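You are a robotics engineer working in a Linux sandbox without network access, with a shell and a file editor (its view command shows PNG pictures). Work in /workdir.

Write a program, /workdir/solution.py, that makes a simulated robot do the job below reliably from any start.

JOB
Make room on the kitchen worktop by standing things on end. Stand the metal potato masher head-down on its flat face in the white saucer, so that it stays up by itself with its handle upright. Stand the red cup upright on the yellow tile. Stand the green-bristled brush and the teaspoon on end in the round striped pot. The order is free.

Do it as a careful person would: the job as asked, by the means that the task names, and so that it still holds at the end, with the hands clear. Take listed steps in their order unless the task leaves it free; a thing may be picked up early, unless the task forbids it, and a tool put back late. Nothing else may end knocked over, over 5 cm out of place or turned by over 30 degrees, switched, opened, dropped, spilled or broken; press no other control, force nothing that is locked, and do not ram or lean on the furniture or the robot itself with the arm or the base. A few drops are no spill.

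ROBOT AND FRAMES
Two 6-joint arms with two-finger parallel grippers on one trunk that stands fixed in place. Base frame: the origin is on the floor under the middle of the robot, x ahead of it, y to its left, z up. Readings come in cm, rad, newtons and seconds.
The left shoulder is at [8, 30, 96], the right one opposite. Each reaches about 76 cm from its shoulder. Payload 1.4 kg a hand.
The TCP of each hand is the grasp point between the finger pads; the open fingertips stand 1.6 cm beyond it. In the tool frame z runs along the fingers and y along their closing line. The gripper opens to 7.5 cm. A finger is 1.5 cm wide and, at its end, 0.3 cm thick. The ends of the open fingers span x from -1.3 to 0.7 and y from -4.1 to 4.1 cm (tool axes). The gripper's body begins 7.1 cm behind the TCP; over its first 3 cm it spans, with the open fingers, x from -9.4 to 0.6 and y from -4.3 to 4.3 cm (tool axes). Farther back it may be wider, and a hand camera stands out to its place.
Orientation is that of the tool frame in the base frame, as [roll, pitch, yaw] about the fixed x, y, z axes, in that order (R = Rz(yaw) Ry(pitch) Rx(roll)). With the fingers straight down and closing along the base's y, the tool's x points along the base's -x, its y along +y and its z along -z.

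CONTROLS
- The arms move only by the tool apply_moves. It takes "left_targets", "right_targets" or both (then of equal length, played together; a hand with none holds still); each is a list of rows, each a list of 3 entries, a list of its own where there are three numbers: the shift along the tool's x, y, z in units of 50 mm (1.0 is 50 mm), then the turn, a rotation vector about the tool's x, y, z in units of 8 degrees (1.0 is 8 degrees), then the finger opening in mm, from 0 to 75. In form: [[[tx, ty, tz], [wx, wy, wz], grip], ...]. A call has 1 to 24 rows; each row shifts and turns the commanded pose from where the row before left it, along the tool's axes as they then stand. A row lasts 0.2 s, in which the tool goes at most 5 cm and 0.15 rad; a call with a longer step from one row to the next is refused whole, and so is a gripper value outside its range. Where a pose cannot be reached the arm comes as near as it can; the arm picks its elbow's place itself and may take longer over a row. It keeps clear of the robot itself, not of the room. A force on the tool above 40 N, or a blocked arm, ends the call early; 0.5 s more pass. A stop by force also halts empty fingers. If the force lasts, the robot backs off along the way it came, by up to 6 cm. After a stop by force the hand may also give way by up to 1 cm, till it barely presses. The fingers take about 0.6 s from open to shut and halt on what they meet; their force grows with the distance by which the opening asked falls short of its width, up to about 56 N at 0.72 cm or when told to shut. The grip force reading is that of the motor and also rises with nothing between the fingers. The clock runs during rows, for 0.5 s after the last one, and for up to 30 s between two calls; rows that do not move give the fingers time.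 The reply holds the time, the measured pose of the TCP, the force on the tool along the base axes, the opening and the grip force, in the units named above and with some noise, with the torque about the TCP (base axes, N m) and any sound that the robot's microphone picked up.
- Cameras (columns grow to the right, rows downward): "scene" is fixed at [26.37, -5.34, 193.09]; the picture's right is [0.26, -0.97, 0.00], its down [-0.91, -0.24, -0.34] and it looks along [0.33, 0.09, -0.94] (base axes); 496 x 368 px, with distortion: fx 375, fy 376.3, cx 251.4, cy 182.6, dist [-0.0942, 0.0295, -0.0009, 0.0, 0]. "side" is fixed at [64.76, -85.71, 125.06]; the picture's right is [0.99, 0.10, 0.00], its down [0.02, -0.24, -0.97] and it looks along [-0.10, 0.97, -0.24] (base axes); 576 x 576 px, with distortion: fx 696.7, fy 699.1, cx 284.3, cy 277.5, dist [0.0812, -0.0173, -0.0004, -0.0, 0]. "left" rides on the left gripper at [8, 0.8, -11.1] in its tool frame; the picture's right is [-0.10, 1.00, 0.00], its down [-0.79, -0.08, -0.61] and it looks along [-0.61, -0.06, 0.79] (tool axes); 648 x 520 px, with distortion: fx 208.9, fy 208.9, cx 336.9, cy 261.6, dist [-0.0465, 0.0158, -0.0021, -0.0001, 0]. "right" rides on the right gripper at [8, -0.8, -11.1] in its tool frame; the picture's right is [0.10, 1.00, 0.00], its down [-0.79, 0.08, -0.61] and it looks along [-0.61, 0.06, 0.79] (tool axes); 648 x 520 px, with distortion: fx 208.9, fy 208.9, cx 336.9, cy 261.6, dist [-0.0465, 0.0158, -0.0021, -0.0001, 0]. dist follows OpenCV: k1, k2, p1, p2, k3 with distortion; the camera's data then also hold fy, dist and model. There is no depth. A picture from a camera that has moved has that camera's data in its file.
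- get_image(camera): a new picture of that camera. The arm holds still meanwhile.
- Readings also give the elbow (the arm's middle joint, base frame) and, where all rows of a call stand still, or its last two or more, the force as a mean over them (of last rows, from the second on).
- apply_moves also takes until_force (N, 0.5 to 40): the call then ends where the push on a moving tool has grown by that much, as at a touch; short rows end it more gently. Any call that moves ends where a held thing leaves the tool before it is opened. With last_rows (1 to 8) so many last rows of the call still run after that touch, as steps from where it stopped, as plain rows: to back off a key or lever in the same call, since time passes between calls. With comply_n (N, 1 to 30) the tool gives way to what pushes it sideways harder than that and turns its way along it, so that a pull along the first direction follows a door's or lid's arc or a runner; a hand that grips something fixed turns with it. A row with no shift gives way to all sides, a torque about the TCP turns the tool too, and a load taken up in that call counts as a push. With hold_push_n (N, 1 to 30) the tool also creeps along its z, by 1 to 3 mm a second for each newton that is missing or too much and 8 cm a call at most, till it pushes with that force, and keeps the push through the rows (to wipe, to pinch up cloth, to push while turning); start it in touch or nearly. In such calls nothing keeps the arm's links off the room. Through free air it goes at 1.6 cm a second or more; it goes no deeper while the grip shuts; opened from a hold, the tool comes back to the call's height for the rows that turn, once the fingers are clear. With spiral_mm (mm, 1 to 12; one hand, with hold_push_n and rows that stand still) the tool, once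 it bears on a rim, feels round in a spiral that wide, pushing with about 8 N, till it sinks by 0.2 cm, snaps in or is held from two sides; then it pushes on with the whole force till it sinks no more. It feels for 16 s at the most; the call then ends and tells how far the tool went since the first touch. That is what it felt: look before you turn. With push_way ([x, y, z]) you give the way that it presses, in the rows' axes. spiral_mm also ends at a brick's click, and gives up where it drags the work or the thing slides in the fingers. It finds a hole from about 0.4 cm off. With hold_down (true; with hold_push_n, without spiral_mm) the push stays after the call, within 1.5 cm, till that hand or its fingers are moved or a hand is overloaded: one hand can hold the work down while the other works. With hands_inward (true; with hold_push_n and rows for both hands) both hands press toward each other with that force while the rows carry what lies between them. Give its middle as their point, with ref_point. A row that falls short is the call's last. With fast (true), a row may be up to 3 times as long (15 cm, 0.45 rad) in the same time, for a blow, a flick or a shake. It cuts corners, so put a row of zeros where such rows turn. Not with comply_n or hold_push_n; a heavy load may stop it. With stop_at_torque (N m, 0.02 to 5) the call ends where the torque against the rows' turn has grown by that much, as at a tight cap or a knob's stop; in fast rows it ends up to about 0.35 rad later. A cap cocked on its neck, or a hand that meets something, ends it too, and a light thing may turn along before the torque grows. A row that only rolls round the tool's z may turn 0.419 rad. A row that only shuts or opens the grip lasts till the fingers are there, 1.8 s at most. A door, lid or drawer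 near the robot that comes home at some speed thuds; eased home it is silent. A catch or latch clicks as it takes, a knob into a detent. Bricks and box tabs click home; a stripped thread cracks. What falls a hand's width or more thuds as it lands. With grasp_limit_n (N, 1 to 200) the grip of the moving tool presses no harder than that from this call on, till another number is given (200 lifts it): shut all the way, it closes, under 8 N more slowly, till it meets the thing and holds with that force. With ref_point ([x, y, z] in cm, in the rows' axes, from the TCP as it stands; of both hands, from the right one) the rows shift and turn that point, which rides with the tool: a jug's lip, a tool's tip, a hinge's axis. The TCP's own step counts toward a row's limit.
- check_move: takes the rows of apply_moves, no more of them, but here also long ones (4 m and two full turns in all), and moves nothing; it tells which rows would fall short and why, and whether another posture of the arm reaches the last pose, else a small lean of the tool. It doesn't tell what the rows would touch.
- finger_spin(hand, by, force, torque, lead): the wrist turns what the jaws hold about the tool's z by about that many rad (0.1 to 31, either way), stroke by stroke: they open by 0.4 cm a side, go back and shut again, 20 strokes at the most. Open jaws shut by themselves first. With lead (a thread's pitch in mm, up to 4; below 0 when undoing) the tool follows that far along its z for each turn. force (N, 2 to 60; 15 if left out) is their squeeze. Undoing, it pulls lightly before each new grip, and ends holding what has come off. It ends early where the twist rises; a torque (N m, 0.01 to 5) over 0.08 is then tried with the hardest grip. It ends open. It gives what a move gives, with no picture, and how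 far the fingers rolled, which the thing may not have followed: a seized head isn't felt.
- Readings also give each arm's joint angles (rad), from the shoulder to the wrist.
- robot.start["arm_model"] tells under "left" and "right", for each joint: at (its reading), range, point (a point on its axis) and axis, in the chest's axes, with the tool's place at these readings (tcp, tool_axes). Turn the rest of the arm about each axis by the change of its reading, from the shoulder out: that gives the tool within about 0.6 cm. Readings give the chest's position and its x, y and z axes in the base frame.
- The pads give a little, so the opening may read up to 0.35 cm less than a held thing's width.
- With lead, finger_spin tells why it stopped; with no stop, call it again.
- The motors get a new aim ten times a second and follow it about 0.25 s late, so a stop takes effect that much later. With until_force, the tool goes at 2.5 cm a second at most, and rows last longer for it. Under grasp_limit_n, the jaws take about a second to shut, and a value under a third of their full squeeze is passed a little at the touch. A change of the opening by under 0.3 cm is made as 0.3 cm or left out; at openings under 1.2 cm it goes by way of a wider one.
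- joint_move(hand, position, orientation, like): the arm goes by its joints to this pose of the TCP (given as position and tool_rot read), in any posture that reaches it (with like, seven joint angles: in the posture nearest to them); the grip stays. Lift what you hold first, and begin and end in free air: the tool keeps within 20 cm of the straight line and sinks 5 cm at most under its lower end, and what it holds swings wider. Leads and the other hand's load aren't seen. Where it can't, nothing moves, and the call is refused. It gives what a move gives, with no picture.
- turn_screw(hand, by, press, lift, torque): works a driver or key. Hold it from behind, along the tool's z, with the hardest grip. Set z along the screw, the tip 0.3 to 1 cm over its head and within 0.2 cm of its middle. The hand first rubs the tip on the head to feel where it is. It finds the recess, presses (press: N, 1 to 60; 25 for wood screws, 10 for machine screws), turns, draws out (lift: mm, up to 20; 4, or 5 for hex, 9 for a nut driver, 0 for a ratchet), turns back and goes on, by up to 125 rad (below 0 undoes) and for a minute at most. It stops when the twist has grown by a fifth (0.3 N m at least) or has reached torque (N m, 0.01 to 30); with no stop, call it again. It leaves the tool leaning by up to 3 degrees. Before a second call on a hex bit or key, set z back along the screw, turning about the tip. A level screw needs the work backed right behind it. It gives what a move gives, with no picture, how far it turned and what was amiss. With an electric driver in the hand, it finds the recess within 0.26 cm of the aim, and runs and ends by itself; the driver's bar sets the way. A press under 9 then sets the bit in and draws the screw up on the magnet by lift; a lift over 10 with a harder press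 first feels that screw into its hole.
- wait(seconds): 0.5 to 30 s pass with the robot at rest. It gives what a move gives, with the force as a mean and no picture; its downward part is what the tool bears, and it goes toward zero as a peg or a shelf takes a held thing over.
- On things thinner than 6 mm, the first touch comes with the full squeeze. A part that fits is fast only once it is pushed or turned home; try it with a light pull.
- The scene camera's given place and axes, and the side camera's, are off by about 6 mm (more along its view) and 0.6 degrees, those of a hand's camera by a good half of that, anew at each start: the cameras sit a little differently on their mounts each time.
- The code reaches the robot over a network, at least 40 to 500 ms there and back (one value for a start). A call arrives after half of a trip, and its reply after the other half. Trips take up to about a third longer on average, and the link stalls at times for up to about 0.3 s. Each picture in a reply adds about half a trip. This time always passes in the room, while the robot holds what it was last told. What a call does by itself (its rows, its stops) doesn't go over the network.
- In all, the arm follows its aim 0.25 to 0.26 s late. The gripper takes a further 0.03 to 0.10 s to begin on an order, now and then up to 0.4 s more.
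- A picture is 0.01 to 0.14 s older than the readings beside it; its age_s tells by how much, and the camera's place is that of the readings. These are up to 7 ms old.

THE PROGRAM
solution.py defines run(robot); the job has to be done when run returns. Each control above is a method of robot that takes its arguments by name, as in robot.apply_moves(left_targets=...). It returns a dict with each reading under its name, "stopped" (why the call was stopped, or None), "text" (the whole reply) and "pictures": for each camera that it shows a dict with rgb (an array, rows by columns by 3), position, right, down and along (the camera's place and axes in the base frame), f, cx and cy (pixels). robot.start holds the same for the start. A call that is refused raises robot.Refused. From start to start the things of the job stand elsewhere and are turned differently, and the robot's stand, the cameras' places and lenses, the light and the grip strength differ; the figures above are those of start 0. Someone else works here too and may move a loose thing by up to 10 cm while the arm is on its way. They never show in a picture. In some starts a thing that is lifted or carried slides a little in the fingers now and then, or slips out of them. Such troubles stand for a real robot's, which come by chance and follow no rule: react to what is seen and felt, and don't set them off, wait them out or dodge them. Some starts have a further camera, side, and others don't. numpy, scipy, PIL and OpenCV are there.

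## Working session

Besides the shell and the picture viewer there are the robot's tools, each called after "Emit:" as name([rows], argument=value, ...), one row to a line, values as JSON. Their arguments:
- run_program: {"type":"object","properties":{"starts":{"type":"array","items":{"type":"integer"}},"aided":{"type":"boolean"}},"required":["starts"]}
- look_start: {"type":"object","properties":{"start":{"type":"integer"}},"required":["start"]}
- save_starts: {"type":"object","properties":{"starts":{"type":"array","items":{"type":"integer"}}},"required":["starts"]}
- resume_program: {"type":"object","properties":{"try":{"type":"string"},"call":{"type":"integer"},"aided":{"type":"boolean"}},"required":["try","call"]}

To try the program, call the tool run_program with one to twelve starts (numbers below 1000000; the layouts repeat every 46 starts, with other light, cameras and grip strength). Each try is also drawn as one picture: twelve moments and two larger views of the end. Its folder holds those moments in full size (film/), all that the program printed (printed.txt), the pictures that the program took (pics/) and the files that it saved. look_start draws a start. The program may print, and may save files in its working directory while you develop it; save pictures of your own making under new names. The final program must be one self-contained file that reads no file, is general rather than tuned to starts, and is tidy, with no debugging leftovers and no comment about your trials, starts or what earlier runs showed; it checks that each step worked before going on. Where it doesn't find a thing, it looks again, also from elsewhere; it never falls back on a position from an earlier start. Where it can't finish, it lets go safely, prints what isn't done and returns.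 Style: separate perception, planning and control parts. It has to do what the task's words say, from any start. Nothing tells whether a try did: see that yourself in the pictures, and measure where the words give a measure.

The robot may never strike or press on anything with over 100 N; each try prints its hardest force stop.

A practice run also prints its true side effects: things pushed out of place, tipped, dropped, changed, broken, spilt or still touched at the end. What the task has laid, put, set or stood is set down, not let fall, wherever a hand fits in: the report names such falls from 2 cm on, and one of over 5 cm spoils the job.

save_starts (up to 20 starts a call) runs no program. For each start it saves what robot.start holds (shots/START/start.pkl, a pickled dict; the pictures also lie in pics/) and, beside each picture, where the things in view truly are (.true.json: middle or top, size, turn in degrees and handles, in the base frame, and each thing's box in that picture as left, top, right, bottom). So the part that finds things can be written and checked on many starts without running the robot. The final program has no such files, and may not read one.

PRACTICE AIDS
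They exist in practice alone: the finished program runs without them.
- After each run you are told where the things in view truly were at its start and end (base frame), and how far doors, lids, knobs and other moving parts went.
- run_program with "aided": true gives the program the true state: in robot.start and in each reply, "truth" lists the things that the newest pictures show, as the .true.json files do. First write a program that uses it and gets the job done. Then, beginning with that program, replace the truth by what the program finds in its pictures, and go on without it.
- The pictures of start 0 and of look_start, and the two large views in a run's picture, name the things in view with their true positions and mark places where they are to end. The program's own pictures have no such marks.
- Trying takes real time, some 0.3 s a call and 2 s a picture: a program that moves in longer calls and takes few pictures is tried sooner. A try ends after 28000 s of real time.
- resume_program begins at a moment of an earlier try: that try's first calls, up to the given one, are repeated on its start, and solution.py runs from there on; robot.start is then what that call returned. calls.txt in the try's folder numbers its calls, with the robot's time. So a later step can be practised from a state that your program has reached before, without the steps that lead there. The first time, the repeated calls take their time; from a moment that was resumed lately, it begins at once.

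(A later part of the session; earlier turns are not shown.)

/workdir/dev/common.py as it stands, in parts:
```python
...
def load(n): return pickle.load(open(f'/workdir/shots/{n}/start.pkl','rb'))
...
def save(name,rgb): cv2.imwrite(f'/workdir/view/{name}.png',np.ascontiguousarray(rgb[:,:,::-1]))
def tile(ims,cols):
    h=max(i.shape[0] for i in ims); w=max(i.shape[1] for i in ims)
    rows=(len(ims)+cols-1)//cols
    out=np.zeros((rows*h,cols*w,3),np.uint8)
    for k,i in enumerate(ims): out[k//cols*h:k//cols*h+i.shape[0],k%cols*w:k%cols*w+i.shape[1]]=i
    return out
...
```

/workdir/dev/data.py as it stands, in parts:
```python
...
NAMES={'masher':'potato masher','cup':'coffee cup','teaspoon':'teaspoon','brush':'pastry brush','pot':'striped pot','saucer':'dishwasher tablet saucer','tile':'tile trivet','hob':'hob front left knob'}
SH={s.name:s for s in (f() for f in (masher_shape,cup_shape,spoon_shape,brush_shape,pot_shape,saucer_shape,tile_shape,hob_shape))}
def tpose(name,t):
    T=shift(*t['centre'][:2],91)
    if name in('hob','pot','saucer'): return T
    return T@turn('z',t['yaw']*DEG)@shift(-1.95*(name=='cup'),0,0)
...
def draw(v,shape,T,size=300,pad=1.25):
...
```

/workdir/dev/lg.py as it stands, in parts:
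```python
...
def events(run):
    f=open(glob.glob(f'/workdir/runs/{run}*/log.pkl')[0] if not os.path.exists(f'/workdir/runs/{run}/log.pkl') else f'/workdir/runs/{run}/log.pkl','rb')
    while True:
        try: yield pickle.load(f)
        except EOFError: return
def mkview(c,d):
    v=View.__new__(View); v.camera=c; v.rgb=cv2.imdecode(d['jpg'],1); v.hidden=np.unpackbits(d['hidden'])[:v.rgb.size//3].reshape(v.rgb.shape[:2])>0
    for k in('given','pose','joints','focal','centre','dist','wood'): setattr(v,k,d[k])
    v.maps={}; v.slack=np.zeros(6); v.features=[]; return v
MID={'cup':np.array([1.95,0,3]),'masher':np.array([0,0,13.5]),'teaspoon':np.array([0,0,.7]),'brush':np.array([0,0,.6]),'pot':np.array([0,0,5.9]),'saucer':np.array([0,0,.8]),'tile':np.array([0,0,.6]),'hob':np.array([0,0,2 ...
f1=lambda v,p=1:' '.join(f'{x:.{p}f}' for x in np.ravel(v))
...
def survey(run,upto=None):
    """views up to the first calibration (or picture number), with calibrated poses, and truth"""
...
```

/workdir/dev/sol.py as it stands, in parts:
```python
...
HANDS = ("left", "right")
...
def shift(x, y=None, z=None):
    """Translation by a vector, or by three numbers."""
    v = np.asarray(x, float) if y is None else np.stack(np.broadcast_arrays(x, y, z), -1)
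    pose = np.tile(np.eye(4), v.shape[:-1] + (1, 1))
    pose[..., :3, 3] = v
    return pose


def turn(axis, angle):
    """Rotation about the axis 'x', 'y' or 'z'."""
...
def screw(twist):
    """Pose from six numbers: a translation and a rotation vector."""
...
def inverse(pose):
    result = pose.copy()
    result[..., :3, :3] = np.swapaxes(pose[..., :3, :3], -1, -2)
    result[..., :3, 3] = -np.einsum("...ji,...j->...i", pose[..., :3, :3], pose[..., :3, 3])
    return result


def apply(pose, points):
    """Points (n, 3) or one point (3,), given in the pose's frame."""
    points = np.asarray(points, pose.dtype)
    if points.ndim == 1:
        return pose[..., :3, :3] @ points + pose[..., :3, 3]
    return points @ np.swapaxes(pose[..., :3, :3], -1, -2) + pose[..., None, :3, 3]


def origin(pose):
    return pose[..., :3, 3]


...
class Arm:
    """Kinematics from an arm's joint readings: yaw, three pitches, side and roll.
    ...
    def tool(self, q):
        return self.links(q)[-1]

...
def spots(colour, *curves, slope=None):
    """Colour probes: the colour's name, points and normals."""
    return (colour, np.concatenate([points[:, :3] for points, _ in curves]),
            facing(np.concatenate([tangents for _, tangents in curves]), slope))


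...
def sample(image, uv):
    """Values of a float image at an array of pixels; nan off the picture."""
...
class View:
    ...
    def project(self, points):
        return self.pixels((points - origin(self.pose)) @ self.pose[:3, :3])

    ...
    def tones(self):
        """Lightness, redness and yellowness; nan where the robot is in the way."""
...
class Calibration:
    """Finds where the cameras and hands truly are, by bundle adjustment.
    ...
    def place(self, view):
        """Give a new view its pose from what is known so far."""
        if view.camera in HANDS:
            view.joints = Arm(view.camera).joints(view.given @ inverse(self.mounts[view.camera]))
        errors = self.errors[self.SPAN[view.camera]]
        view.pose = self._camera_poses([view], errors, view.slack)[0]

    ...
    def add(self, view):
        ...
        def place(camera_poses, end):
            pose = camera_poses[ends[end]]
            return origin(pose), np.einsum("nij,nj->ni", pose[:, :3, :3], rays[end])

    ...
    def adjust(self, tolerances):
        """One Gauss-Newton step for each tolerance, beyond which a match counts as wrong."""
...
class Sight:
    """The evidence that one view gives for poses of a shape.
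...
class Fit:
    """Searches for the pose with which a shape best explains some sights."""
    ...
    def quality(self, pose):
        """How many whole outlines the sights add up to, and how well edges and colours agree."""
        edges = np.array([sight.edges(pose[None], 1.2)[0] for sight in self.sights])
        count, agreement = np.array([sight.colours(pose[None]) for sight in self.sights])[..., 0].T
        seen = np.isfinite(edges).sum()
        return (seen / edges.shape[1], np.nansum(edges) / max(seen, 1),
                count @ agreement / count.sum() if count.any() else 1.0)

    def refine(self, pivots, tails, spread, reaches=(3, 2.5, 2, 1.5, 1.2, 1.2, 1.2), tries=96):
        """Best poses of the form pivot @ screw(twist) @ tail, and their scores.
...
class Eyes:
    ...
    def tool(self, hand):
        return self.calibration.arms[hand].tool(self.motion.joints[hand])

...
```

```bash
cd /workdir/dev; export OMP_NUM_THREADS=1 OPENBLAS_NUM_THREADS=1; cat > ba2.py <<'E'
from lg import *
cv2.setNumThreads(1)
for run in sys.argv[1:]:
    first=None; res={'a':[],'b':[]}; pend=[]; n=-1; T={}
    for kind,cpu,a in events('008_start'+run):
        if kind=='picture':
            n+=1
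            for e in a[2] or []:
                if 'centre' in e: T[e['name']]=e
            if first is not None and a[0] in HANDS and n<110: pend.append((n,mkview(a[0],a[1]),dict(T)))
        if kind=='cal':
            if first is None: first=a
            for k,v,TT in pend:
                e=first[0][Calibration.SPAN[v.camera]]; Q=Arm(v.camera,e[:12]).tool(v.joints)@first[3][v.camera]@screw(e[12:])
                for name in('pot','tile','saucer','brush'):
                    t=TT[NAMES[name]]; P=tpose(name,t)
                    if np.linalg.norm(origin(P)-origin(Q))>38 or t['centre'][2]>99: continue
                    r=[]
                    for pose in(Q,a[1][k]):
                        v.pose=pose; f=Fit([Sight(v,SH[name])]); q=f.quality(P)
                        if q[0]<(.4 if name=='pot' else .7): break
                        pv=shift(origin(P)); p=f.refine(pv[None],(inverse(pv)@P)[None],np.array([.3,.3,0,0,0,.02]),(2,1.5,1.2,1.2,1.2),64)[0][0]
                        if f.quality(p)[1]<.2: break
                        r.append(origin(p)[:2]-origin(P)[:2])
                    if len(r)==2: res['a'].append(r[0]); res['b'].append(r[1])
            pend=[]
    for k,r in res.items():
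        r=np.array(r); m=np.median(r,0); print(run,k,len(r),'median',f1(m,2),'scatter p50,p90',f1(np.percentile(np.linalg.norm(r-m,axis=1),[50,90]),2),'abs',f1(np.percentile(np.linalg.norm(r,axis=1),[50,90]),2))
E
(python3 ba2.py 3 5 > /tmp/a.txt &  python3 ba2.py 12 18 > /tmp/b.txt; wait); cat /tmp/a.txt /tmp/b.txt
```

```text
3 a 16 median 0.00 -0.11 scatter p50,p90 0.28 0.60 abs 0.33 0.60
3 b 16 median 0.10 -0.03 scatter p50,p90 0.25 0.48 abs 0.25 0.44
5 a 30 median 0.01 -0.05 scatter p50,p90 0.27 0.57 abs 0.29 0.55
5 b 30 median -0.12 0.07 scatter p50,p90 0.24 0.38 abs 0.31 0.39
12 a 34 median 0.04 -0.00 scatter p50,p90 0.25 0.44 abs 0.26 0.42
12 b 34 median -0.15 0.05 scatter p50,p90 0.24 0.37 abs 0.27 0.41
18 a 42 median -0.04 -0.02 scatter p50,p90 0.26 0.58 abs 0.30 0.57
18 b 42 median -0.01 0.02 scatter p50,p90 0.19 0.37 abs 0.20 0.36
```

```bash
cd /workdir/dev; export OMP_NUM_THREADS=1 OPENBLAS_NUM_THREADS=1; cat > hy2.py <<'E'
import pickle,numpy as np
D=pickle.load(open('hy.pkl','rb')); print([(k,len(v)) for k,v in D.items()])
H=np.array([3,11,7,6,4,4])*1e-3
def ev(alpha,H,eps=2e-3,prior=0):
    E=[];E2=[]
    for k,R in D.items():
        if len(R)<5: continue
        b=np.zeros(6); s=np.zeros(6)
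        for p,r in zip(R[:-1],R[1:]):
            c,m=r[:6],r[6:12]; d=m-p[16:22]; s2=np.clip(s+d/eps,-1,1); lag=c-m
            free=r[13]>5 and p[13]>5 and not r[15]
            big=np.abs(d).max()>.25
            if free: (E2 if big else E).append(np.where(np.abs(d)>3e-3,lag-b-H*s2,np.nan))
            moved=np.abs(d)>3e-3
            lag=c-r[16:22]
            b=np.where(moved,b+alpha*(lag-H*s2-b),b); b=np.clip(b,lag-H*1.3,lag+H*1.3); s=s2
    f=lambda E:' '.join(f'{x:.1f}' for x in np.nanpercentile(np.abs(E),90,axis=0)*1e3)
    return f(np.array(E))+' | '+f(np.array(E2))
for a in(0,.2,.4,.6,1): print(a,ev(a,H))
for g in(0,.5,.75,1.25): print('g',g,ev(.4,H*g))
E
python3 hy2.py
```

```text
[(('008_start3', 'left'), 201), (('008_start3', 'right'), 192), (('008_start5', 'left'), 216), (('008_start5', 'right'), 172), (('008_start12', 'left'), 176), (('008_start12', 'right'), 121), (('008_start18', 'left'), 341), (('008_start18', 'right'), 193)]
0 4.1 10.6 13.6 13.3 7.5 7.5 | 4.8 10.4 12.5 13.3 9.9 7.8
0.2 3.7 9.9 13.1 12.8 7.0 6.9 | 4.7 9.8 11.8 12.5 9.7 7.3
0.4 3.5 10.3 12.2 12.5 7.3 6.4 | 4.6 10.0 11.7 12.1 9.9 7.2
0.6 3.5 9.6 12.3 12.2 7.7 6.8 | 4.7 10.5 11.7 12.1 10.0 7.2
1 3.8 10.4 13.0 13.1 8.4 7.7 | 5.2 12.2 12.9 12.8 10.1 7.7
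g 0 4.9 10.3 16.3 12.6 7.9 8.1 | 8.6 20.3 18.3 18.7 14.3 12.9
g 0.5 4.3 11.0 13.9 12.3 7.7 7.1 | 6.3 11.7 13.3 15.3 11.6 9.8
g 0.75 3.9 10.1 12.7 12.0 7.4 6.6 | 5.4 9.7 12.1 13.4 10.5 8.2
g 1.25 3.5 11.6 12.5 13.5 7.3 6.8 | 4.7 13.2 12.3 11.3 9.4 7.0
```

```bash
cd /workdir/dev; export OMP_NUM_THREADS=1 OPENBLAS_NUM_THREADS=1; python3 - <<'E'
import pickle,numpy as np
D=pickle.load(open('hy.pkl','rb'))
R=D['008_start18','left']
for p,r in list(zip(R[:-1],R[1:]))[95:140]:
    s=f'{r[12]:5.0f} {r[12]-p[12]:4.1f} g{r[13]:2.0f} '
    for j in(1,2,3): s+=f'| c{(r[j]-p[j])*1e3:5.0f} m{(r[6+j]-p[16+j])*1e3:5.0f} lag{(r[j]-r[6+j])*1e3:4.0f} {(r[16+j]-r[6+j])*1e3 if r[16+j]!=r[6+j] else 0:3.0f} '
    print(s)
E
```

```text
  422  1.2 g 0 | c  -14 m   -1 lag  -4   0 | c  -40 m  -25 lag -16   0 | c   54 m   47 lag   5   0 
  424  2.0 g40 | c    0 m    1 lag  -5   0 | c    0 m  -10 lag  -6   0 | c    0 m   11 lag  -7   0 
  425  1.4 g40 | c  -75 m  -68 lag -12   0 | c  100 m   82 lag  11   0 | c  -25 m  -16 lag -16   0 
  427  1.6 g40 | c  -81 m  -79 lag -13   0 | c  111 m  115 lag   7   0 | c  -28 m  -35 lag  -8   0 
  428  1.4 g40 | c  -74 m  -75 lag -13   0 | c   82 m   75 lag  14   0 | c   -6 m   -9 lag  -6   0 
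  432  3.8 g40 | c -278 m -276 lag -15   0 | c -116 m -103 lag   1   0 | c  712 m  706 lag   0   0 
  436  3.7 g40 | c -278 m -285 lag  -8   0 | c -116 m -111 lag  -4   0 | c  712 m  707 lag   5   0 
  446 10.6 g75 | c    0 m    1 lag  -9   0 | c    0 m   -3 lag  -1   0 | c    0 m    3 lag   2   0 
  450  3.5 g75 | c  250 m  240 lag   2   0 | c  178 m  160 lag  16   0 | c -751 m -733 lag -15   0 
  453  3.6 g75 | c  250 m  243 lag   9   1 | c  178 m  183 lag  11  -2 | c -751 m -752 lag -14   1 
  463  9.7 g40 | c    0 m   -0 lag   8   0 | c    0 m    3 lag  10   0 | c    0 m   -0 lag -14   0 
  464  1.2 g40 | c   58 m   53 lag  14   0 | c  -60 m  -41 lag  -9   0 | c    2 m    0 lag -13   0 
  466  1.4 g40 | c   64 m   65 lag  13   0 | c  -82 m  -85 lag  -6   0 | c    8 m    3 lag  -7   0 
  467  1.1 g40 | c   57 m   59 lag  12   2 | c  -63 m  -61 lag  -8  -2 | c   15 m    7 lag   0   0 
  473  6.7 g40 | c   63 m   61 lag  12   0 | c  -87 m  -86 lag  -8   0 | c   28 m   28 lag   0   0 
  474  1.0 g40 | c   27 m   26 lag  14   0 | c  -36 m  -32 lag -11   0 | c    9 m    4 lag   5   0 
  477  2.3 g 0 | c    0 m    1 lag  13   0 | c    0 m   -8 lag  -3   0 | c    0 m    9 lag  -4   0 
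  478  1.1 g 0 | c  -15 m   -1 lag  -1   0 | c  -40 m  -27 lag -16   0 | c   55 m   52 lag  -0   0 
  480  2.6 g40 | c    0 m    1 lag  -2   0 | c    0 m    1 lag -17   0 | c    0 m   -2 lag   2   0 
  482  1.3 g40 | c  -74 m  -60 lag -16   0 | c   96 m   69 lag   9   0 | c  -22 m  -15 lag  -6   0 
  483  1.6 g40 | c  -87 m  -90 lag -13   0 | c  116 m  117 lag   9   0 | c  -23 m  -21 lag  -7   0 
  485  1.4 g40 | c  -69 m  -69 lag -13   0 | c   83 m   86 lag   6   0 | c  -12 m  -16 lag  -4   0 
  488  3.5 g40 | c -263 m -261 lag -15   0 | c -142 m -137 lag   1   0 | c  721 m  716 lag   1   0 
  492  3.7 g40 | c -263 m -269 lag  -9   0 | c -142 m -142 lag   1   0 | c  721 m  723 lag  -1   0 
  540 47.7 g40 | c  535 m  518 lag   8   0 | c -179 m -173 lag  -5   0 | c -534 m -525 lag -10   0 
  543  3.6 g40 | c  535 m  529 lag  14   0 | c -179 m -182 lag  -2   2 | c -534 m -530 lag -13  -6 
  561 17.5 g40 | c -535 m -510 lag -11   0 | c  179 m  173 lag   2   0 | c  534 m  515 lag  11   0 
  564  3.5 g40 | c -535 m -535 lag -10   0 | c  179 m  168 lag  13   0 | c  534 m  542 lag   3   0 
  580 16.4 g40 | c  500 m  487 lag   2   0 | c -166 m -154 lag   0   0 | c -687 m -664 lag -20   0 
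  584  4.0 g40 | c  500 m  489 lag  13  -2 | c -166 m -160 lag  -6   3 | c -687 m -694 lag -13  -2 
  592  7.6 g40 | c -500 m -465 lag -19   0 | c  166 m  149 lag   9   0 | c  687 m  678 lag  -2   0 
  596  3.9 g40 | c -500 m -507 lag -12   0 | c  166 m  164 lag  11   0 | c  687 m  683 lag   2   0 
  643 47.0 g40 | c  416 m  401 lag   4   0 | c -326 m -314 lag  -1   0 | c  -77 m  -67 lag  -8   0 
  647  4.3 g40 | c  416 m  415 lag   4   0 | c -326 m -330 lag   4   0 | c  -77 m  -69 lag -16   0 
  650  2.6 g40 | c  267 m  262 lag   9   8 | c -179 m -180 lag   4 -12 | c   73 m   67 lag -10   3 
  661 11.4 g40 | c -376 m -360 lag -15   0 | c  203 m  216 lag   3   0 | c  -51 m  -56 lag  -8   0 
  665  3.8 g40 | c -376 m -379 lag -12   0 | c  203 m  199 lag   8   0 | c  -51 m  -53 lag  -7   0 
  669  3.5 g40 | c -348 m -344 lag -15   0 | c  424 m  410 lag  21   0 | c  184 m  181 lag  -4   0 
  711 42.0 g40 | c  857 m  834 lag   7  -4 | c -687 m -671 lag   6   9 | c  197 m  205 lag -12 -10 
  727 16.1 g40 | c -857 m -837 lag  -9   0 | c  687 m  671 lag  12   0 | c -197 m -188 lag -10   0 
  781 54.5 g40 | c  219 m  204 lag   5   0 | c  327 m  325 lag  15   0 | c -939 m -931 lag -19   0 
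  786  4.4 g40 | c  219 m  206 lag  19   3 | c  327 m  336 lag   6  -5 | c -939 m -935 lag -23   0 
  800 14.2 g40 | c -219 m -193 lag -11   0 | c -327 m -311 lag  -4   0 | c  939 m  914 lag   1   0 
  804  4.4 g40 | c -219 m -219 lag -11   0 | c -327 m -334 lag   2   0 | c  939 m  941 lag  -1   0 
  856 51.3 g40 | c  425 m  416 lag  -1   0 | c -516 m -520 lag   6   0 | c   29 m   40 lag -11   0 
```

```bash
cd /workdir/dev; export OMP_NUM_THREADS=1 OPENBLAS_NUM_THREADS=1; cat > hy2.py <<'E'
from data import *
D=pickle.load(open('hy.pkl','rb')); A=Arm('left')
H=np.array([3,11,7,6,4,4])*1e-3
def ev(alpha,H,eps=2e-3,clip=1.3):
    E={0:[],1:[],2:[]}
    for k,R in D.items():
        b=np.zeros(6); s=np.zeros(6)
        for p,r in zip(R[:-1],R[1:]):
            c,m=r[:6],r[6:12]; d=m-p[16:22]; s2=np.clip(s+d/eps,-1,1); lag=c-m
            free=r[13]>5 and p[13]>5 and not r[15] and r[13]==p[13]
            moved=np.abs(d)>3e-3
            dc=np.abs(c-p[:6]).max()
            if free and dc>1e-3: E[int(dc>.04)+int(dc>.25)].append(np.r_[m,np.where(moved,lag-b-H*s2,0)])
            lag=c-r[16:22]
            b=np.where(moved,b+alpha*(lag-H*s2-b),b); b=np.clip(b,lag-H*clip,lag+H*clip); s=s2
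    o=''
    for e in E.values():
        e=np.array(e); P,Q=A.tool(e[:,:6]),A.tool(e[:,:6]+e[:,6:]); d=np.linalg.norm(origin(P)-origin(Q),axis=1)
        o+=f' | n{len(e)} '+' '.join(f'{x:.2f}' for x in np.percentile(d,[50,90,98]))
    return o
for a in(0,.3,.6,1): print(a,ev(a,H))
for g in(0,.5,.75,1.25): print('g',g,ev(.4,H*g))
for e in(1,4,8,16): print('eps',e,ev(.4,H,e*1e-3))
print('noclip',ev(0,H,clip=99),ev(.3,H,clip=99))
print(ev(.4,np.array([3,11,5,4,3,3])*1e-3,6e-3))
E
python3 hy2.py
```

```text
0  | n150 0.17 0.44 1.15 | n340 0.24 0.55 0.93 | n732 0.26 0.50 0.70
0.3  | n150 0.14 0.42 0.92 | n340 0.18 0.44 0.96 | n732 0.25 0.47 0.64
0.6  | n150 0.13 0.49 0.90 | n340 0.16 0.44 1.06 | n732 0.25 0.50 0.67
1  | n150 0.15 0.48 0.96 | n340 0.19 0.51 1.10 | n732 0.29 0.57 0.76
g 0  | n150 0.14 0.32 0.45 | n340 0.20 0.67 1.07 | n732 0.38 0.90 1.30
g 0.5  | n150 0.14 0.41 0.87 | n340 0.18 0.51 0.81 | n732 0.30 0.55 0.73
g 0.75  | n150 0.14 0.38 0.87 | n340 0.18 0.44 0.85 | n732 0.25 0.45 0.63
g 1.25  | n150 0.15 0.51 1.01 | n340 0.19 0.54 1.23 | n732 0.29 0.58 0.78
eps 1  | n150 0.13 0.46 0.85 | n340 0.17 0.43 1.01 | n732 0.24 0.48 0.64
eps 4  | n150 0.13 0.42 0.82 | n340 0.18 0.45 0.94 | n732 0.24 0.47 0.64
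eps 8  | n150 0.14 0.42 0.76 | n340 0.19 0.48 0.91 | n732 0.24 0.46 0.64
eps 16  | n150 0.15 0.41 0.68 | n340 0.21 0.52 1.02 | n732 0.24 0.46 0.65
noclip  | n150 0.15 0.62 0.92 | n340 0.21 0.46 1.12 | n732 0.25 0.78 1.35  | n150 0.14 0.51 1.09 | n340 0.18 0.48 1.02 | n732 0.24 0.47 0.64
 | n150 0.13 0.41 0.79 | n340 0.19 0.54 1.00 | n732 0.27 0.50 0.64
```

```bash
cd /workdir/dev; export OMP_NUM_THREADS=1 OPENBLAS_NUM_THREADS=1
cat > ba3.py <<'E'
from lg import *
import cProfile,pstats
cv2.setNumThreads(1)
def replay(run,upto=24):
    V,T,a=survey('008_start'+run,upto); C=Calibration(a[3]); n0=len(survey('008_start'+run)[0])
    for k,v in enumerate(V):
        if k>=n0 and v.camera=='scene': continue
        v.slack=np.zeros(6); C.place(v); t=time.process_time(); C.add(v); t1=time.process_time()
        if k==n0-1: C.adjust([0.05, 0.03, 0.02, 0.01, 0.006, 0.004, 0.003, 0.003, 0.003])
        if k>=n0: C.adjust([.008,.004,.003])
        print(k,v.camera,[f and len(f[0]) for f in v.features],len(C.matches),f1([t1-t,time.process_time()-t1],2))
cProfile.run("replay('12')",'/tmp/prof'); pstats.Stats('/tmp/prof').sort_stats('tottime').print_stats(12)
E
python3 ba3.py 2>&1 | cut -c1-150 | grep -v '^$'
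```

```text
0 scene [2500, 888] 0 1.11 0.00
1 left [294, 580] 57 0.59 0.00
2 left [384, 755] 222 0.61 0.00
3 left [428, 748] 518 0.60 0.00
4 left [312, 397] 693 0.60 0.00
5 left [345, 673] 1082 0.66 0.00
6 left [603, 383] 1588 0.68 0.00
7 right [342, 226] 1641 0.57 0.00
8 right [592, 1169] 2116 0.96 0.00
9 right [521, 872] 2530 0.85 0.00
10 right [638, 817] 3238 0.93 0.00
11 right [845, 796] 4094 1.00 0.00
12 right [445, 680] 4591 0.84 2.05
13 left [152, 638] 4998 0.75 0.69
15 left [173, 568] 5375 0.68 0.64
17 left [222, 578] 5958 0.79 0.74
19 left [204, 468] 6517 0.83 0.85
21 left [190, 613] 7171 0.85 0.79
23 left [229, 490] 7849 0.71 1.02
Tue Dec 29 00:22:38 2026    /tmp/prof
         1747809 function calls (1747718 primitive calls) in 22.592 seconds
   Ordered by: internal time
   List reduced from 271 to 12 due to restriction <12>
   ncalls  tottime  percall  cumtime  percall filename:lineno(function)
       38    5.467    0.144    5.467    0.144 {method 'detect' of 'cv2.Feature2D' objects}
       38    3.657    0.096    3.657    0.096 {method 'compute' of 'cv2.Feature2D' objects}
      169    1.897    0.011    3.746    0.022 /workdir/dev/sol.py:642(_match)
      351    0.785    0.002    1.771    0.005 /workdir/dev/sol.py:677(_misfit)
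       38    0.660    0.017   11.159    0.294 /workdir/dev/sol.py:621(_features)
    31524    0.588    0.000    1.245    0.000 /workdir/dev/sol.py:43(turn)
      676    0.578    0.001    0.578    0.001 {method 'argmin' of 'numpy.ndarray' objects}
       38    0.548    0.014    0.548    0.014 {imdecode}
      376    0.523    0.001    0.737    0.002 /workdir/dev/sol.py:510(pixels)
     3966    0.516    0.000    0.516    0.000 {method 'reduce' of 'numpy.ufunc' objects}
     5251    0.421    0.000    3.317    0.001 /workdir/dev/sol.py:155(_chain)
      338    0.402    0.001    0.402    0.001 {method 'partition' of 'numpy.ndarray' objects}
```

```bash
cd /workdir/dev; export OMP_NUM_THREADS=1 OPENBLAS_NUM_THREADS=1; cat > sp1.py <<'E'
from lg import *
import copy
cv2.setNumThreads(1); S=SH['teaspoon']; rng=np.random.default_rng(0)
var={'all':S.spots,'busy':S.spots[:4],'none':[]}; R={k:[] for k in var}
for run in ('3','5','12','18'):
    V,T,_=survey('008_start'+run,60); P=tpose('teaspoon',V[12].T['teaspoon'])
    for v in V:
        d=np.linalg.norm(origin(v.pose)-origin(P)); 
        if v.camera in HANDS and d>36 or v.camera=='scene' and v is not V[0]: continue
        if Fit([Sight(v,S)]).quality(P)[0]<.7: continue
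        st=P@screw(rng.normal(size=6)*[.3,.3,0,0,0,.03]); fake=P@shift(0,rng.choice([-4,4]),0)@turn('z',.3)
        for k in var:
            s=copy.copy(S); s.spots=var[k]; f=Fit([Sight(v,s)]); o=[v.focal[0]/d]
            for p in(st,fake):
                pv=shift(origin(p)); p=f.refine(pv[None],(inverse(pv)@p)[None],np.array([.25,.25,0,0,0,.03]),(2,1.5,1.2,1.2,1.2),64)[0][0]
                o+=[np.abs(apply(p,S.hull)-apply(P,S.hull)).max(),*f.quality(p)[1:]]
            R[k].append(o)
        v.maps={}
for k,r in R.items():
    r=np.array(r)
    for lo,hi in((0,5),(5,7.5),(7.5,99)):
        x=r[(r[:,0]>lo)&(r[:,0]<=hi)]; pc=lambda c,p:f1(np.percentile(x[:,c],p),2)
        print(k,(lo,hi),len(x),'err',pc(1,[50,90]),'true edge',pc(2,[0,10,50]),'col',pc(3,[0,10,50]),'| fake edge',pc(5,[50,90,100]),'col',pc(6,[50,90,100]))
E
python3 sp1.py
```

```text
all (0, 5) 4 err 0.24 0.38 true edge 0.25 0.25 0.27 col 0.75 0.77 0.87 | fake edge 0.06 0.24 0.31 col 0.47 0.57 0.61
all (5, 7.5) 11 err 0.22 0.35 true edge 0.24 0.27 0.33 col 0.68 0.89 0.95 | fake edge 0.05 0.09 0.22 col 0.32 0.66 0.94
all (7.5, 99) 1 err 0.05 0.05 true edge 0.35 0.35 0.35 col 1.00 1.00 1.00 | fake edge 0.04 0.04 0.04 col 0.17 0.17 0.17
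busy (0, 5) 4 err 0.24 0.39 true edge 0.25 0.25 0.27 col 0.87 0.89 0.95 | fake edge 0.04 0.23 0.32 col 0.44 0.83 1.00
busy (5, 7.5) 11 err 0.23 0.35 true edge 0.26 0.27 0.34 col 0.87 0.88 0.97 | fake edge 0.06 0.12 0.22 col 0.12 0.69 0.83
busy (7.5, 99) 1 err 0.06 0.06 true edge 0.34 0.34 0.34 col 1.00 1.00 1.00 | fake edge 0.04 0.04 0.04 col 0.08 0.08 0.08
none (0, 5) 4 err 0.21 0.38 true edge 0.25 0.25 0.27 col 1.00 1.00 1.00 | fake edge 0.06 0.25 0.31 col 1.00 1.00 1.00
none (5, 7.5) 11 err 0.22 0.38 true edge 0.26 0.27 0.34 col 1.00 1.00 1.00 | fake edge 0.06 0.18 0.19 col 1.00 1.00 1.00
none (7.5, 99) 1 err 0.07 0.07 true edge 0.34 0.34 0.34 col 1.00 1.00 1.00 | fake edge 0.05 0.05 0.05 col 1.00 1.00 1.00
```

```bash
cd /workdir/dev; export OMP_NUM_THREADS=1 OPENBLAS_NUM_THREADS=1; cat > fq.py <<'E'
from lg import *
R={}
for run in sys.argv[1:]:
    T={}
    for kind,cpu,a in events(run):
        if kind=='picture':
            for e in a[2] or []:
                if 'centre' in e: T[e['name']]=e
        if kind in('follow','search') and a[2]>.3 and NAMES[a[0]] in T:
            d=np.linalg.norm(apply(a[1],MID[a[0]])-T[NAMES[a[0]]]['centre']); R.setdefault((a[0],d<1.2),[]).append([*a[2:5],d])
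for k in sorted(R):
    x=np.array(R[k]); p=[0,3,10,50] if k[1] else [50,90,100]; pc=lambda c,p=p:f1(np.percentile(x[:,c],p),2)
    print(k,len(x),'edge',pc(1),'col',pc(2),'sum',f1(np.percentile(x[:,1]+x[:,2]/2,p),2),'prod',f1(np.percentile(x[:,1]*x[:,2],p),2),'err',pc(3,[50,90]))
E
python3 fq.py 008_start3 008_start5 008_start12 008_start18
```

```text
('brush', np.False_) 12 edge 0.25 0.38 0.46 col 0.39 1.00 1.00 sum 0.44 0.83 0.96 prod 0.10 0.34 0.46 err 25.73 39.41
('brush', np.True_) 287 edge -0.03 0.26 0.32 0.35 col 0.05 0.56 0.96 1.00 sum -0.01 0.52 0.81 0.85 prod -0.00 0.13 0.31 0.35 err 0.22 0.46
('cup', np.False_) 221 edge 0.03 0.15 0.35 col 0.34 0.58 1.00 sum 0.21 0.40 0.79 prod 0.01 0.06 0.31 err 55.53 7956.09
('cup', np.True_) 140 edge 0.18 0.18 0.19 0.30 col 0.22 0.52 0.75 0.90 sum 0.39 0.56 0.62 0.74 prod 0.06 0.15 0.16 0.25 err 0.35 0.77
('hob', np.False_) 1 edge 0.10 0.10 0.10 col 0.98 0.98 0.98 sum 0.59 0.59 0.59 prod 0.10 0.10 0.10 err 81.33 81.33
('hob', np.True_) 308 edge 0.16 0.31 0.44 0.53 col 0.05 0.79 0.96 1.00 sum 0.23 0.71 0.91 1.03 prod 0.01 0.24 0.41 0.53 err 0.24 0.42
('masher', np.False_) 49 edge 0.26 0.35 0.37 col 0.43 0.61 1.00 sum 0.50 0.62 0.81 prod 0.12 0.19 0.31 err 43.46 55.82
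('masher', np.True_) 323 edge -0.12 0.21 0.24 0.29 col 0.05 0.28 0.48 0.70 sum -0.09 0.37 0.51 0.65 prod -0.01 0.06 0.13 0.20 err 0.17 0.35
('pot', np.True_) 323 edge 0.03 0.32 0.39 0.48 col 0.05 0.31 0.32 0.36 sum 0.05 0.55 0.64 0.68 prod 0.00 0.13 0.17 0.17 err 0.13 0.29
('saucer', np.False_) 10 edge 0.11 0.22 0.24 col 0.73 0.82 0.86 sum 0.47 0.55 0.63 prod 0.08 0.15 0.18 err 50.76 60.41
('saucer', np.True_) 333 edge -0.00 0.19 0.28 0.45 col 0.05 0.55 0.72 0.89 sum 0.02 0.51 0.63 0.89 prod -0.00 0.11 0.20 0.40 err 0.22 0.40
('teaspoon', np.False_) 249 edge 0.29 0.38 0.51 col 0.82 0.93 0.99 sum 0.70 0.82 0.92 prod 0.24 0.33 0.42 err 51.42 64.47
('teaspoon', np.True_) 77 edge 0.20 0.27 0.29 0.30 col 0.72 0.81 0.90 0.94 sum 0.63 0.70 0.76 0.77 prod 0.17 0.23 0.27 0.28 err 0.13 0.56
('tile', np.False_) 4 edge 0.20 0.33 0.37 col 0.51 0.63 0.68 sum 0.50 0.60 0.64 prod 0.12 0.17 0.20 err 28.93 50.12
('tile', np.True_) 358 edge 0.01 0.18 0.30 0.50 col 0.05 0.51 0.65 0.98 sum 0.07 0.49 0.61 0.99 prod 0.00 0.11 0.19 0.49 err 0.25 0.46
```

```bash
cd /workdir/dev; export OMP_NUM_THREADS=1 OPENBLAS_NUM_THREADS=1; cat > mc.py <<'E'
from lg import *
cv2.setNumThreads(1); ims=[]; S=SH['masher']; G=[[],[]]
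for run in ('3','5','12','18'):
    V,T,_=survey('008_start'+run,14); P=tpose('masher',V[12].T[NAMES['masher']]); k=0
    for v in V[:15]:
        q=Fit([Sight(v,S)]).quality(P)
        if q[0]>.8:
            for g,(c,p,n) in zip(G,S.spots): g.append(sample(v.tones(),v.project(apply(P,p)))-v.wood)
            if k<4:
                im=draw(v,S,P,260); cv2.putText(im,f1(q[1:],2),(3,15),0,.5,(255,0,0),1); ims.append(im); k+=1
        v.maps={}
for g in G: print(np.nanpercentile(np.concatenate(g),[3,15,50,85,97],axis=0).T.round(2))
save('z',tile(ims,6))
E
python3 mc.py
```

```text
[[-1.08 -1.   -0.77 -0.45 -0.3 ]
 [-0.1  -0.06 -0.01  0.05  0.09]
 [-0.1  -0.07  0.02  0.11  0.19]]
[[-1.69 -1.56 -1.19 -0.25 -0.  ]
 [-0.46 -0.08  0.03  0.79  1.11]
 [-0.12 -0.04  0.1   0.29  0.7 ]]
```

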